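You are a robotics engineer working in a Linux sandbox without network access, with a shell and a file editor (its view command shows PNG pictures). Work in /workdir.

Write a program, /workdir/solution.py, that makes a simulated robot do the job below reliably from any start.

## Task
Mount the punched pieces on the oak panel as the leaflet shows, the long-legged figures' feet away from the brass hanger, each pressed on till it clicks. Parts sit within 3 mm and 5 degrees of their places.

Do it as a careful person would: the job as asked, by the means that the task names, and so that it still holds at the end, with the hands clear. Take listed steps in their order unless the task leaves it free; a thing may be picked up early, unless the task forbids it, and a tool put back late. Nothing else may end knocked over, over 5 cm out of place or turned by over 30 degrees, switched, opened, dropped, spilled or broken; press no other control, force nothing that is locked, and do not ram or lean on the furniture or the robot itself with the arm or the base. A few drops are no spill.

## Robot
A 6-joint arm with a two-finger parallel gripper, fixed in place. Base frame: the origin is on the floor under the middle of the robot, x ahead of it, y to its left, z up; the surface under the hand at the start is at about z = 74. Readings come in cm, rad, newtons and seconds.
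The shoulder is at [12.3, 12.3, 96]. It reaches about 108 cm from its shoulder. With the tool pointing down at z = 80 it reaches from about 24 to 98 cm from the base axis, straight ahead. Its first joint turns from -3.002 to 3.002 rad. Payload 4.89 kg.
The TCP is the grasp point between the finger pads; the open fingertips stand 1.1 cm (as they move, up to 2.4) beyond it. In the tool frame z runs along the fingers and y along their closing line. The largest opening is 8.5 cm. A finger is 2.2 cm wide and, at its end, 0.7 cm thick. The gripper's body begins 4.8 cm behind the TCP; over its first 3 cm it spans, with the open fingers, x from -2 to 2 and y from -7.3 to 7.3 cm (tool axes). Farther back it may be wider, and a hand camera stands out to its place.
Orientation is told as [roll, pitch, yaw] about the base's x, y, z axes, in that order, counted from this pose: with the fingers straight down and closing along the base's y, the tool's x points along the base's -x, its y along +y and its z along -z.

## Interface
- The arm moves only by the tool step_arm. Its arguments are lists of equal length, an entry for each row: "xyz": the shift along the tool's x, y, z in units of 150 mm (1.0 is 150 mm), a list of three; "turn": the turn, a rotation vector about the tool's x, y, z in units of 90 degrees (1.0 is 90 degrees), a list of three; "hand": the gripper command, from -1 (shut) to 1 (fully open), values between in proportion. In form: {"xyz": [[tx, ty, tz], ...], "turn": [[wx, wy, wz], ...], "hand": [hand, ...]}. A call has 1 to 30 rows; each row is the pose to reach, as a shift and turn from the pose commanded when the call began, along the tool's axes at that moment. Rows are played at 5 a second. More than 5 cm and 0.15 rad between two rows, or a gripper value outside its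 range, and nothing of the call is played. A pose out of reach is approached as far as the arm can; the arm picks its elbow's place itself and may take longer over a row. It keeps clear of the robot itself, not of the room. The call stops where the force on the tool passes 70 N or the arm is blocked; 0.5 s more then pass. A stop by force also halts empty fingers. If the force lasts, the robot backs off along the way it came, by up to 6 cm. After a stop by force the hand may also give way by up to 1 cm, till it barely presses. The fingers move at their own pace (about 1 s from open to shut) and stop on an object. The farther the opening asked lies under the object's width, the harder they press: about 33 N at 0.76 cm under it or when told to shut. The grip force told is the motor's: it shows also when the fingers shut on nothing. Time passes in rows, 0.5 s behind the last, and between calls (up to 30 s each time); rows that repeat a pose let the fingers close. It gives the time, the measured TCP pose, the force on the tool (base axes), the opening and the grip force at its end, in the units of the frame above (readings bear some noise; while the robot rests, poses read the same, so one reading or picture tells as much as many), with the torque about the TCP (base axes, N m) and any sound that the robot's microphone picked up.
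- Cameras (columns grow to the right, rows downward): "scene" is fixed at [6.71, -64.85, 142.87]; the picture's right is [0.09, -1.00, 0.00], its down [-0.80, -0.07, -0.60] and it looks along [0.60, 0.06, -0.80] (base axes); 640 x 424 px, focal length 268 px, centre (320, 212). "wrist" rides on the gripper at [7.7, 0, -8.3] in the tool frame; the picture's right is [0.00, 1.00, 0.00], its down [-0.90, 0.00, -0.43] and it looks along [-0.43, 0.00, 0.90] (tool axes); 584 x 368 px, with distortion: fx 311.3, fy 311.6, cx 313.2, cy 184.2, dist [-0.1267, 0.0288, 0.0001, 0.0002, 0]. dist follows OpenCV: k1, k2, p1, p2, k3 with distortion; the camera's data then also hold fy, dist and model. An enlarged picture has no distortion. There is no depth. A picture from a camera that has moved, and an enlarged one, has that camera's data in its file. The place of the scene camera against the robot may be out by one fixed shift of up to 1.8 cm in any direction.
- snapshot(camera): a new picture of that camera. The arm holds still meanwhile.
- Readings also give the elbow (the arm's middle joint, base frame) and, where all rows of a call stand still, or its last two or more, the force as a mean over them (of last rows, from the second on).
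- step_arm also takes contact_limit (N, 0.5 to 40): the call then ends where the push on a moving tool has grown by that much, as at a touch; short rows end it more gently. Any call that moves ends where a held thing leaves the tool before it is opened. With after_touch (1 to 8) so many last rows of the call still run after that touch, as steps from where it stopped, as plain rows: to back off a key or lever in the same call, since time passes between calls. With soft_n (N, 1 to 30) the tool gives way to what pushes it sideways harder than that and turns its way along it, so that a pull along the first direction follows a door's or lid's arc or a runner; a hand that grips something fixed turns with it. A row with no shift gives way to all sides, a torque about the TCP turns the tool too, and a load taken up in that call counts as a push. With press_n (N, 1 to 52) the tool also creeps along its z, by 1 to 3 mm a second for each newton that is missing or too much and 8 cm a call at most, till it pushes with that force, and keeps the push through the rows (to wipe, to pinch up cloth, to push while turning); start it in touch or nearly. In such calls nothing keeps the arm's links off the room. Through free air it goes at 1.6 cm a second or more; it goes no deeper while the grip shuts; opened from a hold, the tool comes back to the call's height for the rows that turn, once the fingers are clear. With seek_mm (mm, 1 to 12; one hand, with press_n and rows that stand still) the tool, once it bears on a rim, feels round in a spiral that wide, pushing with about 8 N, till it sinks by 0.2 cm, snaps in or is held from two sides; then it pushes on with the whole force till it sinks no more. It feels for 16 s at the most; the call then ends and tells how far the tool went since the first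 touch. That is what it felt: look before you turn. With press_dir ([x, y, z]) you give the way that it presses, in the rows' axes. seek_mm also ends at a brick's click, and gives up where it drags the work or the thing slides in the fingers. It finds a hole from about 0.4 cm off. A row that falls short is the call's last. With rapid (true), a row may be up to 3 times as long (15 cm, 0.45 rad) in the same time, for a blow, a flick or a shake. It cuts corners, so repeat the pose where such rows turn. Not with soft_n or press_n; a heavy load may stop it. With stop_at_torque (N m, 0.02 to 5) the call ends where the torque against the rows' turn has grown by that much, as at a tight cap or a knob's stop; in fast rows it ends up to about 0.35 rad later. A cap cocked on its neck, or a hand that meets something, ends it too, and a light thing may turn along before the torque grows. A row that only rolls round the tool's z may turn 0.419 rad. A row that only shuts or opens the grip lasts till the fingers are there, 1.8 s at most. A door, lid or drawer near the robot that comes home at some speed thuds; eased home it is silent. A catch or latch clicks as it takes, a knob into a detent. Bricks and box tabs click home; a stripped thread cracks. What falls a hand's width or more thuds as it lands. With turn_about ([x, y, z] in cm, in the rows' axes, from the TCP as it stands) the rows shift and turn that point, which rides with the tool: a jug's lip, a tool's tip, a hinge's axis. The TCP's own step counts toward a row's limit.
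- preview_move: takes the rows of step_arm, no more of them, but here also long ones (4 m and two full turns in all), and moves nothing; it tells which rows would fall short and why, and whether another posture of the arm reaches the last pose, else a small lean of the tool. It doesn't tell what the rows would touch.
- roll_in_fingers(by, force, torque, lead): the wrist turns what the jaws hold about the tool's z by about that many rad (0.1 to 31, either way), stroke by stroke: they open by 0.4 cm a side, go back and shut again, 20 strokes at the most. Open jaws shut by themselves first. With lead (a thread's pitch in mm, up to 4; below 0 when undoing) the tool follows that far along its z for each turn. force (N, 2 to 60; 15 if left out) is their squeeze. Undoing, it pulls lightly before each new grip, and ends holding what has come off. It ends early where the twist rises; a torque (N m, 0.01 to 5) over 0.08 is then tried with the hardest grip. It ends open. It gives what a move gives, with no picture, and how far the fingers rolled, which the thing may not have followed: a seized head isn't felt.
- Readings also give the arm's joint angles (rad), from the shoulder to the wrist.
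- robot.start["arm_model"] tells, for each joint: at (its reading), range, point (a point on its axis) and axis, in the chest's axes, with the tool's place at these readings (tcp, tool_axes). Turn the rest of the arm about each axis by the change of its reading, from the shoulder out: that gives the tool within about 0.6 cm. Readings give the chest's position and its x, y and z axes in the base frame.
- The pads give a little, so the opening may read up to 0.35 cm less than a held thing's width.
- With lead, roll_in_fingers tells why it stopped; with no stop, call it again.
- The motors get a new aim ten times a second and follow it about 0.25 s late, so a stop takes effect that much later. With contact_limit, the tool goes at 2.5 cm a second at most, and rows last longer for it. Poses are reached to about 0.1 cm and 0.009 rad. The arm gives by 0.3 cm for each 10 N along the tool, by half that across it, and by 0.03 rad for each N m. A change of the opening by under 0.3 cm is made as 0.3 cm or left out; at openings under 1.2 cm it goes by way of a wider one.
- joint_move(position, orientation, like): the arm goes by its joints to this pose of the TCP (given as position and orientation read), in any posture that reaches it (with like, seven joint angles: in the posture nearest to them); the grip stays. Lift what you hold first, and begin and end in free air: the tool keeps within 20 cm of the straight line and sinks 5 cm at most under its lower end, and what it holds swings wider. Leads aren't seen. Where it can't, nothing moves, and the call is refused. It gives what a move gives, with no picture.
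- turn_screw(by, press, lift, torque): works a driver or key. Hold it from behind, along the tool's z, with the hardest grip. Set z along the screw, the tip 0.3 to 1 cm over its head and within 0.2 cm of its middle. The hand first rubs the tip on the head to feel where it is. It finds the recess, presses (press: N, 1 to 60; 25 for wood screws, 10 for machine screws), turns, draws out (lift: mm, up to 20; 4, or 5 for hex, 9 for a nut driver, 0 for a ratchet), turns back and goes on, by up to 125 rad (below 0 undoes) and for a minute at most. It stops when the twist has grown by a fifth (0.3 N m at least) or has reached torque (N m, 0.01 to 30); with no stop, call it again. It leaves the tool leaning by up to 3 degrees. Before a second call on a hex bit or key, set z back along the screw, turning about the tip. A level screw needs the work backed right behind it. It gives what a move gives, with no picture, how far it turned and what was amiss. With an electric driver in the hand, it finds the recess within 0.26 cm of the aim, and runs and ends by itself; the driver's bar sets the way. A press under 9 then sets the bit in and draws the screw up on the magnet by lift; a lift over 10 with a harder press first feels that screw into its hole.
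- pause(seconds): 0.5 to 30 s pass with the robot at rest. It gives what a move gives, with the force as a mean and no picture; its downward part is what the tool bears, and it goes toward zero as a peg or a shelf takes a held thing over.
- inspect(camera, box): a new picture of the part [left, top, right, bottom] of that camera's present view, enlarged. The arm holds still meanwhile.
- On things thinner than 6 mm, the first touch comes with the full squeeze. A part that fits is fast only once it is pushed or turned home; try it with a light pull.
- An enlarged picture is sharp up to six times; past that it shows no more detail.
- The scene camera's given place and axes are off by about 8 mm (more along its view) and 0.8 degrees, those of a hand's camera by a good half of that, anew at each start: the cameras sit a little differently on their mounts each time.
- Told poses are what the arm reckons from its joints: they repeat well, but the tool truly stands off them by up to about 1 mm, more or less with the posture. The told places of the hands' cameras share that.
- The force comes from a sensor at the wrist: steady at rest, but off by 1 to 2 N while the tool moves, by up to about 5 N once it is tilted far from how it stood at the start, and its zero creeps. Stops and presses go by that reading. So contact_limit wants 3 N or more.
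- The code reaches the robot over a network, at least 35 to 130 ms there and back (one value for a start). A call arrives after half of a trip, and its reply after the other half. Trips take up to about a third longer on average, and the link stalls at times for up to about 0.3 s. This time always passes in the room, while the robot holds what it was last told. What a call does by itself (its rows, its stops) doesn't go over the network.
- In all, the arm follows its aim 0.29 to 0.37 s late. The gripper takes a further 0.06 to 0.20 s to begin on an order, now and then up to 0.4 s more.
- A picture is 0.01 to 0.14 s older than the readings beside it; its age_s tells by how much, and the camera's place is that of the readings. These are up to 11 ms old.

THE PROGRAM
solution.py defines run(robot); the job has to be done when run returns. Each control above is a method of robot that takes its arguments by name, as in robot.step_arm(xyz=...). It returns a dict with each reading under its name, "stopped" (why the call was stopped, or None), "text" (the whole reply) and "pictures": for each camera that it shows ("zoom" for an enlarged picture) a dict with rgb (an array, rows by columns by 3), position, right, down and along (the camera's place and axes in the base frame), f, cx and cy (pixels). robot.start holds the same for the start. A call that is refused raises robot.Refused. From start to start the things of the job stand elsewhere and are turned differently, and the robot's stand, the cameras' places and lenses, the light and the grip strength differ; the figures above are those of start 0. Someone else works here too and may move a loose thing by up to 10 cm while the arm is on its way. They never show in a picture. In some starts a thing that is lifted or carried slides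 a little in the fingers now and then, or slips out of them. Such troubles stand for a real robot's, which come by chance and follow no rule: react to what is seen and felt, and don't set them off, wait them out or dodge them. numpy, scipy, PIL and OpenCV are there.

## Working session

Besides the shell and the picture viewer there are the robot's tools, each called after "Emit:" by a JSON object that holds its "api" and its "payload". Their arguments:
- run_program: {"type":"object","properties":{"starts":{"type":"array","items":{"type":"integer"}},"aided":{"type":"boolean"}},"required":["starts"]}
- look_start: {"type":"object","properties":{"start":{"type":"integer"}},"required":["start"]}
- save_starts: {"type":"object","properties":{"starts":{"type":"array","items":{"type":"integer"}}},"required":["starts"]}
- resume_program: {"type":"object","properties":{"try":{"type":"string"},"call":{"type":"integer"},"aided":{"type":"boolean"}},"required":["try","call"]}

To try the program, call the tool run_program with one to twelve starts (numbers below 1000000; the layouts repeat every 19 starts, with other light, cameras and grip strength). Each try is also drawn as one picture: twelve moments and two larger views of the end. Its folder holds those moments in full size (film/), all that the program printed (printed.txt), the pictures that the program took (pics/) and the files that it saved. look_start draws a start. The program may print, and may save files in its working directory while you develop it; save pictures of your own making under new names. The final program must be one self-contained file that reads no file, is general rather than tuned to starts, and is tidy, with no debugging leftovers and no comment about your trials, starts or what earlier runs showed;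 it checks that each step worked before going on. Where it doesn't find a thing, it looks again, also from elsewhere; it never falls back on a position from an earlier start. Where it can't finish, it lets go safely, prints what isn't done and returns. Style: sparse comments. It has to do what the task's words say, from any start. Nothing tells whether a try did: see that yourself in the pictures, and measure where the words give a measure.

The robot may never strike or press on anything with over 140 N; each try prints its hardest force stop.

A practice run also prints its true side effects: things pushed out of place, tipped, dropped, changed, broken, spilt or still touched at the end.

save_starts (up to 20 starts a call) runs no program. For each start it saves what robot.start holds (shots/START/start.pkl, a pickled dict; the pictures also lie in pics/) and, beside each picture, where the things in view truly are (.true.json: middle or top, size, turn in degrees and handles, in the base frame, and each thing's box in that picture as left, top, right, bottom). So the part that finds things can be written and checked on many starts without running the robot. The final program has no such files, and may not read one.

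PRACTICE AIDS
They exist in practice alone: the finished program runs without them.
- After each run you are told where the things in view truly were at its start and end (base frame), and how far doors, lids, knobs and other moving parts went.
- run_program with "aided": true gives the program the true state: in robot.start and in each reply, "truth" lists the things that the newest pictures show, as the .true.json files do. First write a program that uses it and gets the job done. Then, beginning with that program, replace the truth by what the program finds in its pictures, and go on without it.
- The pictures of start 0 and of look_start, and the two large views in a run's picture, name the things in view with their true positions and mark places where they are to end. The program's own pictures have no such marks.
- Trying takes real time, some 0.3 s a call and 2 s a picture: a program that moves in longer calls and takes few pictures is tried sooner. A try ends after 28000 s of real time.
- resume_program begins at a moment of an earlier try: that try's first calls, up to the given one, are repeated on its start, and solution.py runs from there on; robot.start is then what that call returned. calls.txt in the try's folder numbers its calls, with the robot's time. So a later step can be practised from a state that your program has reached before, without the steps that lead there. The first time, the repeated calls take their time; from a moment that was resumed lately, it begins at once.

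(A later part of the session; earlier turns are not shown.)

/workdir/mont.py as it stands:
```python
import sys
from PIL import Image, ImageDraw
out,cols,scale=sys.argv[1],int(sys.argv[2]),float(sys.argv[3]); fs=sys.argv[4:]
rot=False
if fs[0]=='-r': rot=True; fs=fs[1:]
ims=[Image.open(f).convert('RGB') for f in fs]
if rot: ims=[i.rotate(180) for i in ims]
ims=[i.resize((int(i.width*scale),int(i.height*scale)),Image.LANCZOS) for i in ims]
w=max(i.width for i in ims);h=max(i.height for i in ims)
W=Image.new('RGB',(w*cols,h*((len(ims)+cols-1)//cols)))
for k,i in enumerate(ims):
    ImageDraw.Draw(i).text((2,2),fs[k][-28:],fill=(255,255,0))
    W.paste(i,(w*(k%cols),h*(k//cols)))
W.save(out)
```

Emit:
{"api": "run_program", "payload": {"starts": [1017,1018,1019,1020,1021,1022,1023,1024,1025]}}

```text
start 1017: the program ran to its end; ended at 417 s after 221 calls; force stops 0; side effects: none; picture: runs/026_start1017/film.png
truly, at the start (base frame, cm): oak panel middle [59.7, -19.3, 75.7], turned -144.0 degrees; diamond border middle [72.9, 9.1, 75.5], turned -135.0 degrees; diamond border middle [30.5, -33.3, 75.5], turned -135.0 degrees; red ladder strip middle [74.8, 5.1, 75.5], turned -45.0 degrees; red ladder strip middle [99.2, -7.7, 75.5], turned 25.0 degrees; red ladder strip middle [63.5, -43.7, 75.5], turned 139.0 degrees; red ladder strip middle [48.2, -35.4, 75.5], turned 133.0 degrees; yellow ladder strip middle [92.7, 7.4, 75.5], turned -71.0 degrees; yellow ladder strip middle [44.7, -61.3, 75.5], turned -45.0 degrees; horned figure block middle [80.3, -1.2, 76.3], turned -22.0 degrees; horned figure block middle [48.9, -48.2, 76.3], turned 45.0 degrees; long-legged figure block middle [88.2, -11.0, 76.1], turned 82.0 degrees; long-legged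 figure block middle [30.1, -55.3, 76.1], turned 152.0 degrees; teal project board middle [60.9, -21.3, 74.3], turned -135.0 degrees
truly, at the end (base frame, cm): oak panel middle [59.6, -19.3, 75.7], turned -144.0 degrees; diamond border middle [52.5, -9.7, 77.1], turned -143.0 degrees; diamond border middle [65.4, -27.1, 77.1], turned -143.0 degrees; red ladder strip middle [62.7, -9.6, 77.1], turned -143.0 degrees; red ladder strip middle [49.5, -19.4, 77.1], turned 36.0 degrees; red ladder strip middle [68.4, -17.4, 77.1], turned -144.0 degrees; red ladder strip middle [55.3, -27.1, 77.1], turned -143.0 degrees; yellow ladder strip middle [56.1, -14.5, 77.1], turned -143.0 degrees; yellow ladder strip middle [61.8, -22.3, 77.1], turned 36.0 degrees; horned figure block middle [65.1, -19.8, 77.9], turned -143.0 degrees; horned figure block middle [58.6, -24.7, 77.9], turned -144.0 degrees; long-legged figure block middle [59.4, -12.1, 77.7], turned -143.0 degrees; long-legged figure block middle [52.8, -16.9, 77.7], turned -143.0 degrees; teal project board middle [60.9, -21.3, 74.3], turned -135.0 degrees; panel leaflet middle [80.3, -46.4, 87.3], turned -135.0 degrees
All twelve pieces are mounted.

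start 1018: the program ran to its end; ended at 423 s after 226 calls; force stops 0; side effects: none; picture: runs/026_start1018/film.png
truly, at the start (base frame, cm): oak panel middle [58.5, -26.0, 75.7], turned -135.0 degrees; diamond border middle [73.8, 8.8, 75.5], turned 46.0 degrees; diamond border middle [22.3, -38.3, 75.5], turned 50.0 degrees; red ladder strip middle [93.5, -6.4, 75.5], turned -148.0 degrees; red ladder strip middle [76.8, -21.6, 75.5], turned -162.0 degrees; red ladder strip middle [33.8, -65.3, 75.5], turned -138.0 degrees; red ladder strip middle [50.4, -44.2, 75.5], turned -111.0 degrees; yellow ladder strip middle [68.6, -7.2, 75.5], turned -14.0 degrees; yellow ladder strip middle [44.2, -38.7, 75.5], turned -42.0 degrees; horned figure block middle [86.1, 6.6, 76.3], turned 55.0 degrees; horned figure block middle [45.4, -62.4, 76.3], turned 97.0 degrees; long-legged figure block middle [90.2, -13.9, 76.1], turned -122.0 degrees; long-legged figure block middle [33.0, -49.3, 76.1], turned 137.0 degrees; teal project board middle [57.3, -24.8, 74.3], turned -135.0 degrees; panel leaflet middle [79.7, -51.2, 87.3], turned -146.0 degrees
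truly, at the end (base frame, cm): oak panel middle [58.5, -26.0, 75.7], turned -135.0 degrees; diamond border middle [65.3, -32.8, 77.1], turned 45.0 degrees; diamond border middle [50.0, -17.5, 77.1], turned 45.0 degrees; red ladder strip middle [66.8, -22.8, 77.1], turned -135.0 degrees; red ladder strip middle [60.0, -16.0, 77.1], turned -135.0 degrees; red ladder strip middle [48.5, -27.5, 77.1], turned -135.0 degrees; red ladder strip middle [55.3, -34.3, 77.1], turned -135.0 degrees; yellow ladder strip middle [54.2, -21.7, 77.1], turned 45.0 degrees; yellow ladder strip middle [61.1, -28.6, 77.1], turned 45.0 degrees; horned figure block middle [63.9, -25.7, 77.9], turned -135.0 degrees; horned figure block middle [58.2, -31.5, 77.9], turned -135.0 degrees; long-legged figure block middle [57.1, -18.9, 77.7], turned -135.0 degrees; long-legged figure block middle [51.3, -24.6, 77.7], turned -135.0 degrees; teal project board middle [57.4, -24.8, 74.3], turned -135.0 degrees; panel leaflet middle [79.7, -51.2, 87.3], turned -146.0 degrees
All twelve pieces are mounted.

start 1019: the program ran to its end; ended at 574 s after 283 calls; force stops 0; side effects: none; picture: runs/026_start1019/film.png
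truly, at the start (base frame, cm): oak panel middle [62.4, -21.7, 75.7], turned -50.0 degrees; diamond border middle [76.4, 5.6, 75.5], turned -135.0 degrees; diamond border middle [27.7, -39.5, 75.5], turned -126.0 degrees; red ladder strip middle [74.8, 11.3, 75.5], turned 146.0 degrees; red ladder strip middle [107.7, -8.3, 75.5], turned 103.0 degrees; red ladder strip middle [67.4, -40.9, 75.5], turned 162.0 degrees; red ladder strip middle [45.0, -36.8, 75.5], turned 164.0 degrees; yellow ladder strip middle [94.5, 3.9, 75.5], turned -29.0 degrees; yellow ladder strip middle [53.0, -62.8, 75.5], turned -126.0 degrees; horned figure block middle [81.4, -3.6, 76.3], turned -133.0 degrees; horned figure block middle [52.4, -51.7, 76.3], turned 45.0 degrees; long-legged figure block middle [93.9, -15.6, 76.1], turned -18.0 degrees; long-legged figure block middle [30.7, -55.4, 76.1], turned -151.0 degrees; teal project board middle [64.4, -24.8, 74.3], turned -135.0 degrees
truly, at the end (base frame, cm): oak panel middle [62.4, -21.7, 75.7], turned -50.0 degrees; diamond border middle [69.8, -15.5, 77.1], turned 130.0 degrees; diamond border middle [53.3, -29.4, 77.1], turned -50.0 degrees; red ladder strip middle [60.0, -13.1, 77.1], turned 130.0 degrees; red ladder strip middle [52.6, -19.4, 77.1], turned -50.0 degrees; red ladder strip middle [70.5, -25.6, 77.1], turned 130.0 degrees; red ladder strip middle [63.1, -31.8, 77.1], turned 130.0 degrees; yellow ladder strip middle [65.2, -19.3, 77.1], turned -50.0 degrees; yellow ladder strip middle [57.8, -25.6, 77.1], turned -50.0 degrees; horned figure block middle [62.6, -16.2, 77.9], turned -50.0 degrees; horned figure block middle [67.9, -22.5, 77.9], turned -50.0 degrees; long-legged figure block middle [60.5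, -28.7, 77.7], turned -50.0 degrees; long-legged figure block middle [55.2, -22.5, 77.7], turned -50.0 degrees; teal project board middle [64.4, -24.8, 74.3], turned -135.0 degrees; panel leaflet middle [83.1, -51.4, 87.3], turned -134.0 degrees
All twelve pieces are mounted.

start 1020: the program ran to its end; ended at 563 s after 272 calls; force stops 0; side effects: none; picture: runs/026_start1020/film.png
truly, at the start (base frame, cm): oak panel middle [65.6, -26.0, 75.7], turned -135.0 degrees; diamond border middle [76.4, 5.6, 75.5], turned -135.0 degrees; diamond border middle [45.7, -33.8, 75.5], turned 146.0 degrees; red ladder strip middle [76.0, -12.4, 75.5], turned -17.0 degrees; red ladder strip middle [98.7, 3.8, 75.5], turned 143.0 degrees; red ladder strip middle [41.2, -39.7, 75.5], turned 62.0 degrees; red ladder strip middle [58.5, -45.8, 75.5], turned -147.0 degrees; yellow ladder strip middle [67.4, 4.8, 75.4], turned 128.0 degrees; yellow ladder strip middle [58.8, -58.2, 75.3], turned -61.0 degrees; horned figure block middle [85.9, -0.1, 76.3], turned 96.0 degrees; horned figure block middle [47.9, -53.7, 76.3], turned -132.0 degrees; long-legged figure block middle [97.6, -17.1, 76.1], turned 60.0 degrees; long-legged figure block middle [30.9, -46.7, 76.1], turned -28.0 degrees; teal project board middle [64.4, -24.8, 74.3], turned -135.0 degrees; panel leaflet middle [86.0, -46.1, 87.3], turned -135.0 degrees
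truly, at the end (base frame, cm): oak panel middle [65.6, -26.0, 75.7], turned -135.0 degrees; diamond border middle [72.4, -32.8, 77.1], turned -135.0 degrees; diamond border middle [57.2, -17.6, 77.1], turned -135.0 degrees; red ladder strip middle [67.1, -16.0, 77.1], turned 45.0 degrees; red ladder strip middle [74.0, -22.8, 77.1], turned 45.0 degrees; red ladder strip middle [55.6, -27.6, 77.1], turned 45.0 degrees; red ladder strip middle [62.5, -34.4, 77.1], turned -135.0 degrees; yellow ladder strip middle [61.4, -21.8, 77.1], turned 45.0 degrees; yellow ladder strip middle [68.2, -28.6, 77.1], turned 45.0 degrees; horned figure block middle [71.1, -25.7, 77.9], turned -135.0 degrees; horned figure block middle [65.3, -31.5, 77.9], turned -135.0 degrees; long-legged figure block middle [64.3, -18.9, 77.7], turned -135.0 degrees; long-legged figure block middle [58.5, -24.7, 77.7], turned -135.0 degrees; teal project board middle [64.4, -24.8, 74.3], turned -135.0 degrees; panel leaflet middle [86.0, -46.1, 87.3], turned -135.0 degrees
All twelve pieces are mounted.

start 1021: the program ran to its end; ended at 464 s after 256 calls; force stops 0; side effects: none; picture: runs/026_start1021/film.png
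truly, at the start (base frame, cm): oak panel middle [37.6, -34.2, 75.7], turned -130.0 degrees; diamond border middle [55.5, -1.2, 75.5], turned -135.0 degrees; diamond border middle [6.4, -40.9, 75.2], turned -136.0 degrees; red ladder strip middle [62.0, -25.4, 75.5], turned 17.0 degrees; red ladder strip middle [87.0, -8.7, 75.5], turned 19.0 degrees; red ladder strip middle [25.8, -73.4, 75.5], turned -145.0 degrees; red ladder strip middle [18.8, -46.0, 75.5], turned -14.0 degrees; yellow ladder strip middle [57.8, -10.4, 75.5], turned 3.0 degrees; yellow ladder strip middle [26.0, -61.1, 75.5], turned -141.0 degrees; horned figure block middle [78.2, 0.0, 76.3], turned 34.0 degrees; horned figure block middle [31.2, -58.4, 76.3], turned 45.0 degrees; long-legged figure block middle [72.5, -18.7, 76.1], turned -45.0 degrees; long-legged figure block middle [18.5, -65.6, 76.1], turned -55.0 degrees
truly, at the end (base frame, cm): oak panel middle [37.6, -34.3, 75.7], turned -130.0 degrees; diamond border middle [45.0, -40.4, 77.1], turned -130.0 degrees; diamond border middle [28.4, -26.7, 77.1], turned -130.0 degrees; red ladder strip middle [38.2, -24.2, 77.1], turned 50.0 degrees; red ladder strip middle [35.2, -42.9, 77.1], turned 50.0 degrees; red ladder strip middle [27.8, -36.8, 77.1], turned -129.0 degrees; red ladder strip middle [45.6, -30.3, 77.1], turned 50.0 degrees; yellow ladder strip middle [40.4, -36.6, 77.1], turned 51.0 degrees; yellow ladder strip middle [33.0, -30.5, 77.1], turned -130.0 degrees; horned figure block middle [43.0, -33.5, 77.9], turned -129.0 degrees; horned figure block middle [37.8, -39.8, 77.9], turned -130.0 degrees; long-legged figure block middle [35.6, -27.3, 77.7], turned -129.0 degrees; long-legged figure block middle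 [30.4, -33.6, 77.7], turned -130.0 degrees; teal project board middle [43.4, -31.6, 74.3], turned -135.0 degrees; panel leaflet middle [70.3, -52.5, 87.3], turned -141.0 degrees
All twelve pieces are mounted.

start 1022: the program ran to its end; ended at 441 s after 236 calls; force stops 0; side effects: none; picture: runs/026_start1022/film.png
truly, at the start (base frame, cm): oak panel middle [51.4, -33.1, 75.7], turned -135.0 degrees; diamond border middle [55.9, -11.5, 75.5], turned -27.0 degrees; diamond border middle [14.8, -50.3, 75.5], turned -141.0 degrees; red ladder strip middle [85.4, -20.4, 75.5], turned -144.0 degrees; red ladder strip middle [59.8, 2.3, 75.5], turned -42.0 degrees; red ladder strip middle [28.6, -44.3, 75.5], turned -143.0 degrees; red ladder strip middle [42.8, -48.6, 75.5], turned -74.0 degrees; yellow ladder strip middle [87.8, -5.3, 75.5], turned -52.0 degrees; yellow ladder strip middle [37.2, -70.5, 75.5], turned 33.0 degrees; horned figure block middle [67.5, -6.0, 76.3], turned 161.0 degrees; horned figure block middle [46.7, -55.5, 76.3], turned 136.0 degrees; long-legged figure block middle [70.8, -24.8, 76.1], turned -143.0 degrees; long-legged figure block middle [23.7, -56.0, 76.1], turned -86.0 degrees; teal project board middle [50.3, -31.9, 74.3], turned -135.0 degrees
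truly, at the end (base frame, cm): oak panel middle [51.4, -33.1, 75.7], turned -135.0 degrees; diamond border middle [43.0, -24.6, 77.1], turned -135.0 degrees; diamond border middle [58.3, -39.9, 77.1], turned -135.0 degrees; red ladder strip middle [59.8, -29.9, 77.1], turned -135.0 degrees; red ladder strip middle [53.0, -23.1, 77.1], turned -135.0 degrees; red ladder strip middle [41.4, -34.6, 77.1], turned -135.0 degrees; red ladder strip middle [48.3, -41.5, 77.1], turned -135.0 degrees; yellow ladder strip middle [47.2, -28.9, 77.1], turned -135.0 degrees; yellow ladder strip middle [54.0, -35.7, 77.1], turned 45.0 degrees; horned figure block middle [56.9, -32.8, 77.9], turned -135.0 degrees; horned figure block middle [51.2, -38.6, 77.9], turned -135.0 degrees; long-legged figure block middle [50.1, -26.0, 77.7], turned -135.0 degrees; long-legged figure block middle [44.3, -31.7, 77.7], turned -135.0 degrees; teal project board middle [50.3, -31.9, 74.3], turned -135.0 degrees; panel leaflet middle [74.9, -57.1, 87.3], turned -145.0 degrees
All twelve pieces are mounted.

start 1023: the program ran to its end; ended at 424 s after 231 calls; force stops 0; side effects: none; picture: runs/026_start1023/film.png
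truly, at the start (base frame, cm): oak panel middle [51.4, -33.1, 75.7], turned -135.0 degrees; diamond border middle [76.3, 1.2, 75.5], turned 133.0 degrees; diamond border middle [13.2, -59.3, 75.5], turned 143.0 degrees; red ladder strip middle [73.8, -5.7, 75.5], turned 33.0 degrees; red ladder strip middle [90.6, -18.9, 75.4], turned -13.0 degrees; red ladder strip middle [23.5, -47.8, 75.5], turned -144.0 degrees; red ladder strip middle [47.7, -51.0, 75.5], turned -157.0 degrees; yellow ladder strip middle [66.8, -8.4, 75.5], turned -155.0 degrees; yellow ladder strip middle [36.6, -44.5, 75.5], turned 75.0 degrees; horned figure block middle [82.1, -15.6, 76.3], turned 139.0 degrees; horned figure block middle [38.3, -58.8, 76.3], turned 45.0 degrees; long-legged figure block middle [71.1, -27.3, 76.1], turned 118.0 degrees; long-legged figure block middle [34.8, -70.6, 76.1], turned -158.0 degrees; teal project board middle [50.3, -31.9, 74.3], turned -135.0 degrees
truly, at the end (base frame, cm): oak panel middle [51.4, -33.0, 75.7], turned -135.0 degrees; diamond border middle [43.0, -24.6, 77.1], turned 45.0 degrees; diamond border middle [58.3, -39.9, 77.1], turned -135.0 degrees; red ladder strip middle [53.0, -23.0, 77.1], turned 45.0 degrees; red ladder strip middle [59.8, -29.9, 77.1], turned 45.0 degrees; red ladder strip middle [41.4, -34.6, 77.1], turned -135.0 degrees; red ladder strip middle [48.3, -41.4, 77.1], turned -135.0 degrees; yellow ladder strip middle [47.2, -28.8, 77.1], turned -135.0 degrees; yellow ladder strip middle [54.0, -35.6, 77.1], turned 45.0 degrees; horned figure block middle [56.9, -32.8, 77.9], turned -135.0 degrees; horned figure block middle [51.1, -38.5, 77.9], turned -135.0 degrees; long-legged figure block middle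 [44.3, -31.7, 77.7], turned -135.0 degrees; long-legged figure block middle [50.1, -25.9, 77.7], turned -135.0 degrees; teal project board middle [50.3, -31.9, 74.3], turned -135.0 degrees; panel leaflet middle [71.7, -59.5, 87.3], turned -145.0 degrees
All twelve pieces are mounted.

start 1024: the program ran to its end; ended at 472 s after 262 calls; force stops 0; side effects: none; picture: runs/026_start1024/film.png
truly, at the start (base frame, cm): oak panel middle [40.8, -29.5, 75.7], turned -135.0 degrees; diamond border middle [51.1, -13.4, 75.5], turned 125.0 degrees; diamond border middle [8.5, -36.3, 75.5], turned 46.0 degrees; red ladder strip middle [74.2, -7.4, 75.5], turned 44.0 degrees; red ladder strip middle [67.3, 3.8, 75.5], turned 39.0 degrees; red ladder strip middle [25.9, -46.0, 75.5], turned -39.0 degrees; red ladder strip middle [36.8, -51.3, 75.5], turned 116.0 degrees; yellow ladder strip middle [72.5, -15.1, 75.5], turned 71.0 degrees; yellow ladder strip middle [19.4, -66.2, 75.5], turned -133.0 degrees; horned figure block middle [56.6, -7.1, 76.3], turned -133.0 degrees; horned figure block middle [18.2, -41.9, 76.3], turned 173.0 degrees; long-legged figure block middle [65.8, -21.6, 76.1], turned 22.0 degrees; long-legged figure block middle [9.8, -51.1, 76.1], turned 74.0 degrees
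truly, at the end (base frame, cm): oak panel middle [40.8, -29.4, 75.7], turned -135.0 degrees; diamond border middle [32.4, -20.9, 77.1], turned 45.0 degrees; diamond border middle [47.6, -36.2, 77.1], turned 45.0 degrees; red ladder strip middle [37.6, -37.8, 77.1], turned 45.0 degrees; red ladder strip middle [42.4, -19.4, 77.1], turned 45.0 degrees; red ladder strip middle [49.2, -26.3, 77.1], turned 45.0 degrees; red ladder strip middle [30.8, -30.9, 77.1], turned 45.0 degrees; yellow ladder strip middle [36.6, -25.2, 77.1], turned 45.0 degrees; yellow ladder strip middle [43.4, -32.0, 77.1], turned -135.0 degrees; horned figure block middle [46.3, -29.1, 77.9], turned -135.0 degrees; horned figure block middle [40.5, -34.9, 77.9], turned -135.0 degrees; long-legged figure block middle [33.7, -28.1, 77.7], turned -135.0 degrees; long-legged figure block middle [39.5, -22.3, 77.7], turned -135.0 degrees; teal project board middle [39.7, -28.4, 74.3], turned -135.0 degrees; panel leaflet middle [57.0, -59.2, 87.3], turned -128.0 degrees
All twelve pieces are mounted.

start 1025: the program ran to its end; ended at 414 s after 222 calls; force stops 0; side effects: none; picture: runs/026_start1025/film.png
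truly, at the start (base frame, cm): oak panel middle [56.0, -29.0, 75.7], turned -135.0 degrees; diamond border middle [64.8, -0.6, 75.5], turned 48.0 degrees; diamond border middle [27.7, -63.1, 75.5], turned 135.0 degrees; red ladder strip middle [73.3, -25.5, 75.5], turned -148.0 degrees; red ladder strip middle [94.8, -5.7, 75.5], turned 52.0 degrees; red ladder strip middle [34.0, -33.3, 75.5], turned 117.0 degrees; red ladder strip middle [35.2, -50.2, 75.5], turned 26.0 degrees; yellow ladder strip middle [86.5, -1.9, 75.5], turned 148.0 degrees; yellow ladder strip middle [42.6, -42.9, 75.5], turned -56.0 degrees; horned figure block middle [65.8, -11.2, 76.3], turned 114.0 degrees; horned figure block middle [46.1, -61.0, 76.3], turned -124.0 degrees; long-legged figure block middle [79.2, -18.2, 76.1], turned 42.0 degrees; long-legged figure block middle [26.0, -41.8, 76.1], turned 162.0 degrees; teal project board middle [54.8, -27.8, 74.3], turned -135.0 degrees
truly, at the end (base frame, cm): oak panel middle [56.0, -29.0, 75.7], turned -135.0 degrees; diamond border middle [47.5, -20.6, 77.1], turned 45.0 degrees; diamond border middle [62.8, -35.8, 77.1], turned -135.0 degrees; red ladder strip middle [64.4, -25.8, 77.1], turned -135.0 degrees; red ladder strip middle [52.8, -37.4, 77.1], turned 45.0 degrees; red ladder strip middle [57.5, -19.0, 77.1], turned -135.0 degrees; red ladder strip middle [46.0, -30.6, 77.1], turned 45.0 degrees; yellow ladder strip middle [58.6, -31.6, 77.1], turned 45.0 degrees; yellow ladder strip middle [51.7, -24.8, 77.1], turned 45.0 degrees; horned figure block middle [61.5, -28.7, 77.9], turned -135.0 degrees; horned figure block middle [55.7, -34.5, 77.9], turned -135.0 degrees; long-legged figure block middle [48.9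, -27.7, 77.7], turned -135.0 degrees; long-legged figure block middle [54.6, -21.9, 77.7], turned -135.0 degrees; teal project board middle [54.8, -27.8, 74.3], turned -135.0 degrees; panel leaflet middle [82.8, -48.1, 87.3], turned -139.0 degrees
All twelve pieces are mounted.
```

```bash
cd /workdir && ls runs/026_start1019 && ls runs/026_start1019/film | head -20 && cat runs/026_start1019/printed.txt | head && awk '{print $4}' runs/026_start1019/calls.txt | sort | uniq -c && sed -n 1,110p solution.py
```

```text
calls.txt
film
film.png
pics
printed.txt
solution.py
00_0s.png
01_38s.png
02_77s.png
03_95s.png
04_127s.png
05_157s.png
06_198s.png
07_248s.png
08_328s.png
09_385s.png
10_476s.png
11_574s.png
All twelve pieces are mounted.
     74 snapshot
    209 step_arm
"""Mounts the twelve punched pieces on the oak panel, in the leaflet's order.

Lengths are in cm, poses are 4 x 4 matrices in the base frame. A piece's frame lies in the middle
of its stitched face, x along it (toward a figure's head). The panel's frame lies in the middle of
its floor, x toward the hanger. The mat's frame lies on its top, x away from the robot.
"""
import itertools

import cv2
import numpy as np
from scipy.optimize import least_squares, minimize
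from scipy.spatial.transform import Rotation


# ---------------------------------------------------------------- geometry

def pose(xyz=(0, 0, 0), turn=(0, 0, 0)):
    T = np.eye(4)
    T[:3, :3] = cv2.Rodrigues(np.array(turn, float))[0]
    T[:3, 3] = xyz
    return T


def shift(x=0.0, y=0.0, z=0.0):
    return pose((x, y, z))


def level(xyz, yaw):
    return pose(xyz, (0, 0, yaw))


def pitched(angle):
    return pose(turn=(0, angle, 0))


def rolled(angle):
    return pose(turn=(angle, 0, 0))


def apply(T, points):
    return np.asarray(points, float) @ T[:3, :3].T + T[:3, 3]


def turn_of(T):
    return Rotation.from_matrix(T[:3, :3]).as_rotvec()


def yaw_of(T):
    return np.arctan2(T[1, 0] - T[0, 1], T[0, 0] + T[1, 1])


def tilt_of(T):
    return np.arccos(np.clip(T[2, 2], -1, 1))


def apart(A, B):
    return np.linalg.norm(A[:2, 3] - B[:2, 3])


def angle_between(A, B):
    return np.arccos(np.clip((np.sum(A[:3, :3] * B[:3, :3]) - 1) / 2, -1, 1))


def wrap(angle):
    return (angle + np.pi) % (2 * np.pi) - np.pi


def ticks(half, step):
    n = int(half / step + 1e-6)
    return np.arange(-n, n + 1) * step


def grid(half_x, half_y, step):
    x, y = np.meshgrid(ticks(half_x, step), ticks(half_y, step))
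    return np.dstack([x, y, 0 * x])


def box(xs, ys, zs):
    return np.array(list(itertools.product(xs, ys, zs)), float)


def clearance(points, T, corners):
    """How far each point lies outside the box with these corners in frame T."""
    q = apply(inv(T), points)
    return np.maximum(corners.min(0) - q, q - corners.max(0)).max(-1)


def blur(image, sigma):
    return cv2.GaussianBlur(np.asarray(image, np.float32), (0, 0), sigma)


inv = np.linalg.inv
HALF_TURN = level((0, 0, 0), np.pi)
DOWN = pitched(np.pi)


# ---------------------------------------------------------------- the kit

STITCH = 0.18
# The figures' stitches: one word of 30 bits for each row, from the foot end to the head end.
HORNED_ROWS = """0 0 0 80 f003e0 1f003f0 3f803f0 7f803f8 7f003f8 fe080dc e01c01c 1c01c01c 1c01e01c
1c03e018 1c03e038 1e03e078 f03e0f0 783e1e0 3c1e3c0 1f9cf80 ffff00 7ffe00 1ff800 1e780 bffc0 3ff9e0
dffe60 e7f9a0 dff6e0 f1e340 67ffe0 7fffe0 7fffe0 fc41f0 1f0e078 3e0f03c 3c0f03c 780f01e 701f81e
601f80e e01f81e e00f01e e00f01c e0073fc 7f063f8 7f007f8 7f807f0 3f007f0 1f003e0 400000 0 0 0"""
LEGGED_ROWS = """0 c1e00 163100 222100 622100 222300 3a2e00 62800 62800 63800""" + " 63000" * 18 + """
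63018 6023018 6033018 703f03c f03f07c 783f0fc 7c3f9f8 7fffff8 7fffff8 3fffff8 1fffff0 ffffe0 3ff700
f000 1f800 1f800 1f800 1f800 1f800 1f000 1f000 e000 e000 4000 0"""


def figure_stitches(rows):
```

View /workdir/runs/026_start1019/film.png

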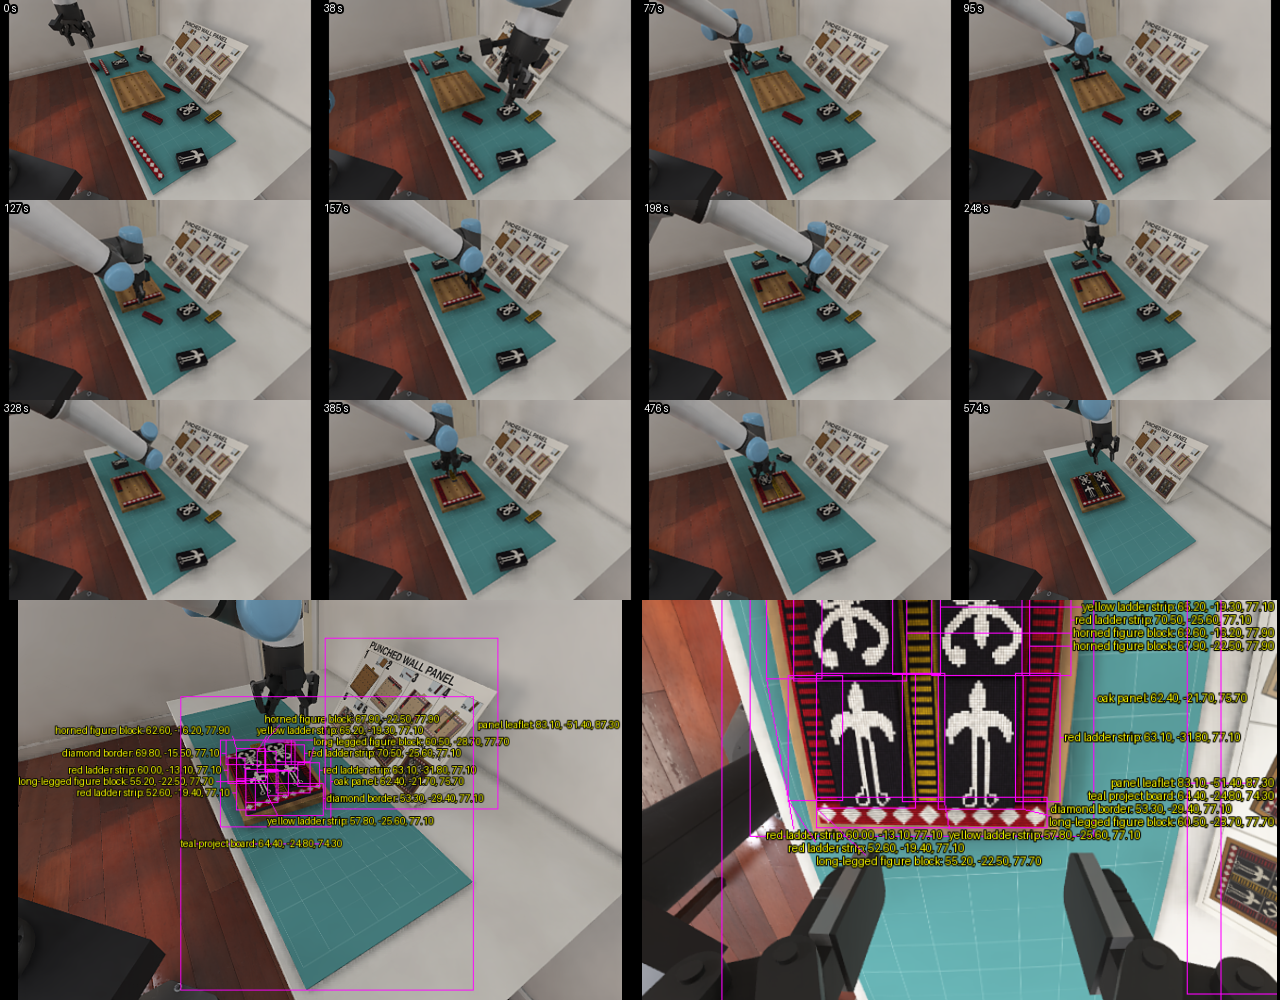

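```bash
cd /workdir && sed -n 110,215p solution.py; cat > ends.py <<'E'
import numpy as np
E={
1017:((59.6,-19.3,-144),"d52.5,-9.7,-143 d65.4,-27.1,-143 r62.7,-9.6,-143 r49.5,-19.4,36 r68.4,-17.4,-144 r55.3,-27.1,-143 y56.1,-14.5,-143 y61.8,-22.3,36 h65.1,-19.8,-143 h58.6,-24.7,-144 l59.4,-12.1,-143 l52.8,-16.9,-143"),
1018:((58.5,-26.0,-135),"d65.3,-32.8,45 d50.0,-17.5,45 r66.8,-22.8,-135 r60.0,-16.0,-135 r48.5,-27.5,-135 r55.3,-34.3,-135 y54.2,-21.7,45 y61.1,-28.6,45 h63.9,-25.7,-135 h58.2,-31.5,-135 l57.1,-18.9,-135 l51.3,-24.6,-135"),
1019:((62.4,-21.7,-50),"d69.8,-15.5,130 d53.3,-29.4,-50 r60.0,-13.1,130 r52.6,-19.4,-50 r70.5,-25.6,130 r63.1,-31.8,130 y65.2,-19.3,-50 y57.8,-25.6,-50 h62.6,-16.2,-50 h67.9,-22.5,-50 l60.5,-28.7,-50 l55.2,-22.5,-50"),
1020:((65.6,-26.0,-135),"d72.4,-32.8,-135 d57.2,-17.6,-135 r67.1,-16.0,45 r74.0,-22.8,45 r55.6,-27.6,45 r62.5,-34.4,-135 y61.4,-21.8,45 y68.2,-28.6,45 h71.1,-25.7,-135 h65.3,-31.5,-135 l64.3,-18.9,-135 l58.5,-24.7,-135"),
1021:((37.6,-34.3,-130),"d45.0,-40.4,-130 d28.4,-26.7,-130 r38.2,-24.2,50 r35.2,-42.9,50 r27.8,-36.8,-129 r45.6,-30.3,50 y40.4,-36.6,51 y33.0,-30.5,-130 h43.0,-33.5,-129 h37.8,-39.8,-130 l35.6,-27.3,-129 l30.4,-33.6,-130"),
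1022:((51.4,-33.1,-135),"d43.0,-24.6,-135 d58.3,-39.9,-135 r59.8,-29.9,-135 r53.0,-23.1,-135 r41.4,-34.6,-135 r48.3,-41.5,-135 y47.2,-28.9,-135 y54.0,-35.7,45 h56.9,-32.8,-135 h51.2,-38.6,-135 l50.1,-26.0,-135 l44.3,-31.7,-135"),
1023:((51.4,-33.0,-135),"d43.0,-24.6,45 d58.3,-39.9,-135 r53.0,-23.0,45 r59.8,-29.9,45 r41.4,-34.6,-135 r48.3,-41.4,-135 y47.2,-28.8,-135 y54.0,-35.6,45 h56.9,-32.8,-135 h51.1,-38.5,-135 l44.3,-31.7,-135 l50.1,-25.9,-135"),
1024:((40.8,-29.4,-135),"d32.4,-20.9,45 d47.6,-36.2,45 r37.6,-37.8,45 r42.4,-19.4,45 r49.2,-26.3,45 r30.8,-30.9,45 y36.6,-25.2,45 y43.4,-32.0,-135 h46.3,-29.1,-135 h40.5,-34.9,-135 l33.7,-28.1,-135 l39.5,-22.3,-135"),
1025:((56.0,-29.0,-135),"d47.5,-20.6,45 d62.8,-35.8,-135 r64.4,-25.8,-135 r52.8,-37.4,45 r57.5,-19.0,-135 r46.0,-30.6,45 y58.6,-31.6,45 y51.7,-24.8,45 h61.5,-28.7,-135 h55.7,-34.5,-135 l48.9,-27.7,-135 l54.6,-21.9,-135"),
}
allp={}
for s,((px,py,a),t) in E.items():
    c,sn=np.cos(np.radians(a)),np.sin(np.radians(a))
    worst=0
    for w in t.split():
        k=w[0];x,y,b=map(float,w[1:].split(','))
        u,v=c*(x-px)+sn*(y-py),-sn*(x-px)+c*(y-py)
        m=360 if k in 'hl' else 180
        worst=max(worst,abs((b-a+m/2)%m-m/2))
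        allp.setdefault((k,int(np.sign(round(u))),int(np.sign(v))),[]).append((u,v))
    print(s,'worst turn',worst)
for k,v in sorted(allp.items()):
    v=np.array(v);m=np.median(v,0);print(k,len(v),m.round(2),'max dev',np.linalg.norm(v-m,axis=1).max().round(2))
E
python3 ends.py; for d in runs/025_start* runs/026_start*; do echo "$d calls=$(wc -l < $d/calls.txt) pics=$(ls $d/pics/*.png 2>/dev/null| wc -l) $(cat $d/printed.txt)"; done; cat pk.py; ls runs/025_start1012/pics | head -8
```

```text
def figure_stitches(rows):
    return np.array([[int(word, 16) >> (29 - bit) & 1 for word in rows.split()] for bit in range(30)])


def ladder_stitches():
    stitches = np.ones((14, 53))
    stitches[3:11, np.isin(np.arange(53) % 13, (2, 3, 6, 7, 10, 11))] = 0
    stitches[[2, 11]] = 0
    return stitches


def border_stitches():
    across, along = np.mgrid[:12, :105]
    return abs((along + 2) % 12 - 6) + abs(across - 5.5) > 5


class Kind:
    """A sort of piece: its size, its yarn's pattern and its places on the panel."""

    def __init__(self, name, size, yarn, contrast, stitches, places, place_yaw=0.0, peg=3.0, grip_depth=0.9):
        self.name, self.yarn, self.contrast, self.peg, self.grip_depth = name, yarn, contrast, peg, grip_depth
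        self.length, self.width, self.height = size
        self.middle = shift(z=-self.height / 2)
        self.stitches = np.float32(stitches)
        self.directed = yarn == "white"
        self.places = [level((x, y, self.height), place_yaw) for x, y in places]

    def pattern(self, points):
        fine = blur(np.kron(self.stitches, np.ones((6, 6))), 1)
        at = np.float32(points[..., :2] / (STITCH / 6) + (np.array(fine.shape[::-1]) - 1) / 2)
        return cv2.remap(fine, at, None, cv2.INTER_LINEAR)

    def shade(self, rgb):
        """Brightness, scaled so that the yarn stands out by about one, and capped against glare."""
        return np.minimum(rgb @ np.float32((0.3, 0.59, 0.11)) / self.contrast, 2.8)

    def face(self, step, margin=-0.22):
        return grid(self.length / 2 + margin, self.width / 2 + margin, step)

    def corners(self, margin=0.0):
        x, y = self.length / 2 + margin, self.width / 2 + margin
        return box((-x, x), (-y, y), (-self.height, 0))

    def side(self, quarter):
        """One of the four long sides: its frame, its width and the depth behind it."""
        width, depth = (self.height, self.width) if quarter % 2 else (self.width, self.height)
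        return self.middle @ rolled(quarter * np.pi / 2) @ shift(z=depth / 2), width, depth

    def span(self, hold):
        return self.width if abs(hold[1, 1]) > 0.7 else self.height

    def hold(self, quarter, flip, offset=0.0, pitch=0.0, roll=0.0, skew=0.0, short=0.0):
        """A grasp over one side: the tool's pose in the piece's frame, and the opening to come with."""
        frame, width, height = self.side(quarter)
        opening = width + (1.4 if quarter else 0.8) + 2.5 * abs(skew) + 0.4 * abs(roll)
        dip = 1.1 * abs(np.sin(pitch)) + (opening / 2 + 0.7) * abs(np.sin(roll))
        depth = min(self.grip_depth + dip, height - (0 if roll else 0.25) - dip) - short
        return (frame @ level((0, 0, -depth), flip) @ level((-offset, 0, 0), skew) @ rolled(roll) @ pitched(pitch)
                @ DOWN @ shift(z=-fingertip(width))), opening


class Piece:
    """A loose piece, as last seen."""

    def __init__(self, kind, T, quality):
        self.kind, self.pose, self.quality = kind, T, quality


ROWS = (4.825, -4.825)
KINDS = [
    Kind("diamond border", (18.75, 2.15, 1.8), "red", -130, border_stitches(),
         [(10.8, 0), (-10.8, 0)], np.pi / 2, peg=7.0),
    Kind("red ladder strip", (9.45, 2.5, 1.8), "red", 25, ladder_stitches(),
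         [(x, y) for x in ROWS for y in (8.15, -8.15)]),
    Kind("yellow ladder strip", (9.45, 2.5, 1.8), "yellow", 90, ladder_stitches(),
         [(x, 0) for x in ROWS]),
    Kind("horned figure block", (9.45, 5.35, 3.4), "white", 160, figure_stitches(HORNED_ROWS),
         [(ROWS[0], 4.075), (ROWS[0], -4.075)], grip_depth=1.3),
    Kind("long-legged figure block", (9.45, 5.35, 3.0), "white", 160, figure_stitches(LEGGED_ROWS),
         [(ROWS[1], 4.075), (ROWS[1], -4.075)], grip_depth=1.0),
]
PEGS = np.array([apply(place, (side * kind.peg, 0, 0.28 - kind.height))
                 for kind in KINDS for place in kind.places for side in (-1, 1)])
PANEL_HALF = np.array([13.4, 10.9])
PANEL_FLOOR, RIM_HEIGHT, RIM_WIDTH = 1.6, 0.7, 1.3
HANGER = box((13.4, 15.7), (-1.6, 1.6), (-PANEL_FLOOR, 0))
MAT_HALF = np.array([18.5, 48.0])
MAT_TOP, MAT_THICKNESS = 74.6, 0.6


# ---------------------------------------------------------------- the hand

CAMERA, SIGHT = np.array([7.7, 0.0, -8.3]), np.array([-0.43, 0.0, 0.903])


def fingertip(gap):
    """How far the fingertips stand beyond the TCP."""
    return np.interp(gap, (0, 2.3, 3.6, 5.4, 6.6, 8.5), (2.34, 2.38, 2.28, 1.99, 1.71, 1.1))


def hand_boxes(gap):
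    tip, y = fingertip(gap), gap / 2 - 0.03
    pad = box((-1.15, 1.15), (y, y + 0.8), (tip - 4, tip + 0.05))
    back = box((-0.8, 0.8), (y, y + 1.5), (tip - 4, tip - 0.3))
    knuckle = box((-1.5, 1.5), (y, y + 2.0), (tip - 7, tip - 3.1))
    link = np.vstack([box((-0.9, 0.9), (y + 1, y + 3.9), (tip - 3.4,)), box((-1.2, 1.2), (3, 7.6), (-6,))])
1017 worst turn 1.0
1018 worst turn 0
1019 worst turn 0
1020 worst turn 0
1021 worst turn 1.0
1022 worst turn 0
1023 worst turn 0
1024 worst turn 0
1025 worst turn 0
('d', 0, -1) 9 [ -0.   -11.94] max dev 0.1
('d', 0, 1) 9 [0.   9.62] max dev 0.15
('h', -1, 1) 9 [-4.1   3.68] max dev 0.1
('h', 1, 1) 9 [4.1  3.68] max dev 0.16
('l', -1, -1) 9 [-4.08 -5.94] max dev 0.11
('l', 1, -1) 9 [ 4.1  -5.94] max dev 0.14
('r', -1, -1) 9 [-8.13 -6.01] max dev 0.1
('r', -1, 1) 9 [-8.2   3.68] max dev 0.12
('r', 1, -1) 9 [ 8.2  -5.94] max dev 0.1
('r', 1, 1) 9 [8.13 3.7 ] max dev 0.11
('y', 0, -1) 9 [-0.   -5.94] max dev 0.14
('y', 0, 1) 9 [0.   3.68] max dev 0.07
runs/025_start1007 calls=228 pics=62 All twelve pieces are mounted.
runs/025_start1008 calls=214 pics=58 All twelve pieces are mounted.
runs/025_start1009 calls=238 pics=65 All twelve pieces are mounted.
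runs/025_start1010 calls=235 pics=65 All twelve pieces are mounted.
runs/025_start1011 calls=237 pics=65 All twelve pieces are mounted.
runs/025_start1012 calls=286 pics=88 All twelve pieces are mounted.
runs/025_start1013 calls=226 pics=62 All twelve pieces are mounted.
runs/025_start1014 calls=234 pics=63 All twelve pieces are mounted.
runs/025_start1015 calls=258 pics=69 All twelve pieces are mounted.
runs/025_start1016 calls=241 pics=64 All twelve pieces are mounted.
runs/026_start1017 calls=221 pics=61 All twelve pieces are mounted.
runs/026_start1018 calls=226 pics=60 All twelve pieces are mounted.
runs/026_start1019 calls=283 pics=76 All twelve pieces are mounted.
runs/026_start1020 calls=272 pics=76 All twelve pieces are mounted.
runs/026_start1021 calls=256 pics=68 All twelve pieces are mounted.
runs/026_start1022 calls=236 pics=69 All twelve pieces are mounted.
runs/026_start1023 calls=231 pics=62 All twelve pieces are mounted.
runs/026_start1024 calls=262 pics=71 All twelve pieces are mounted.
runs/026_start1025 calls=222 pics=60 All twelve pieces are mounted.
import sys,glob,subprocess
out=[]
for a in sys.argv[1:]:
    if '_' in a:
        run,_,st=a.partition('_')
        d=glob.glob(f'runs/{int(run):03d}_start{st or "*"}')[0]
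        fs=[f for f in sorted(glob.glob(d+'/pics/*.png')) if '/000_' not in f]
    else: out.append(fs[int(a)])
subprocess.run(['python3','mont.py','pics/v.png',str(min(3,len(out)) if len(out)!=4 else 2),'1']+out)
000_scene.json
000_scene.png
000_wrist.json
000_wrist.png
003_wrist.json
003_wrist.png
005_wrist.json
005_wrist.png
```

```bash
cd /workdir && cat > sheet.py <<'E'
import sys,glob,cv2,numpy as np,os
d=glob.glob(f'runs/02[56]_start{sys.argv[1]}')[0]
fs=[f for f in sorted(glob.glob(d+'/pics/*.png')) if '/000_' not in f]
ims=[]
for f in fs:
    im=cv2.resize(cv2.imread(f),(200,126),interpolation=cv2.INTER_AREA)
    cv2.putText(im,os.path.basename(f)[:3],(2,13),0,0.5,(0,255,255),2)
    ims.append(im)
while len(ims)%9: ims.append(ims[0]*0)
cv2.imwrite(f'pics/sheet{sys.argv[1]}.png',np.vstack([np.hstack(ims[i:i+9]) for i in range(0,len(ims),9)]))
E
for s in 1012 1019 1020 1022 1024 1015 1021; do python3 sheet.py $s; done
```

```text
(no output)
```

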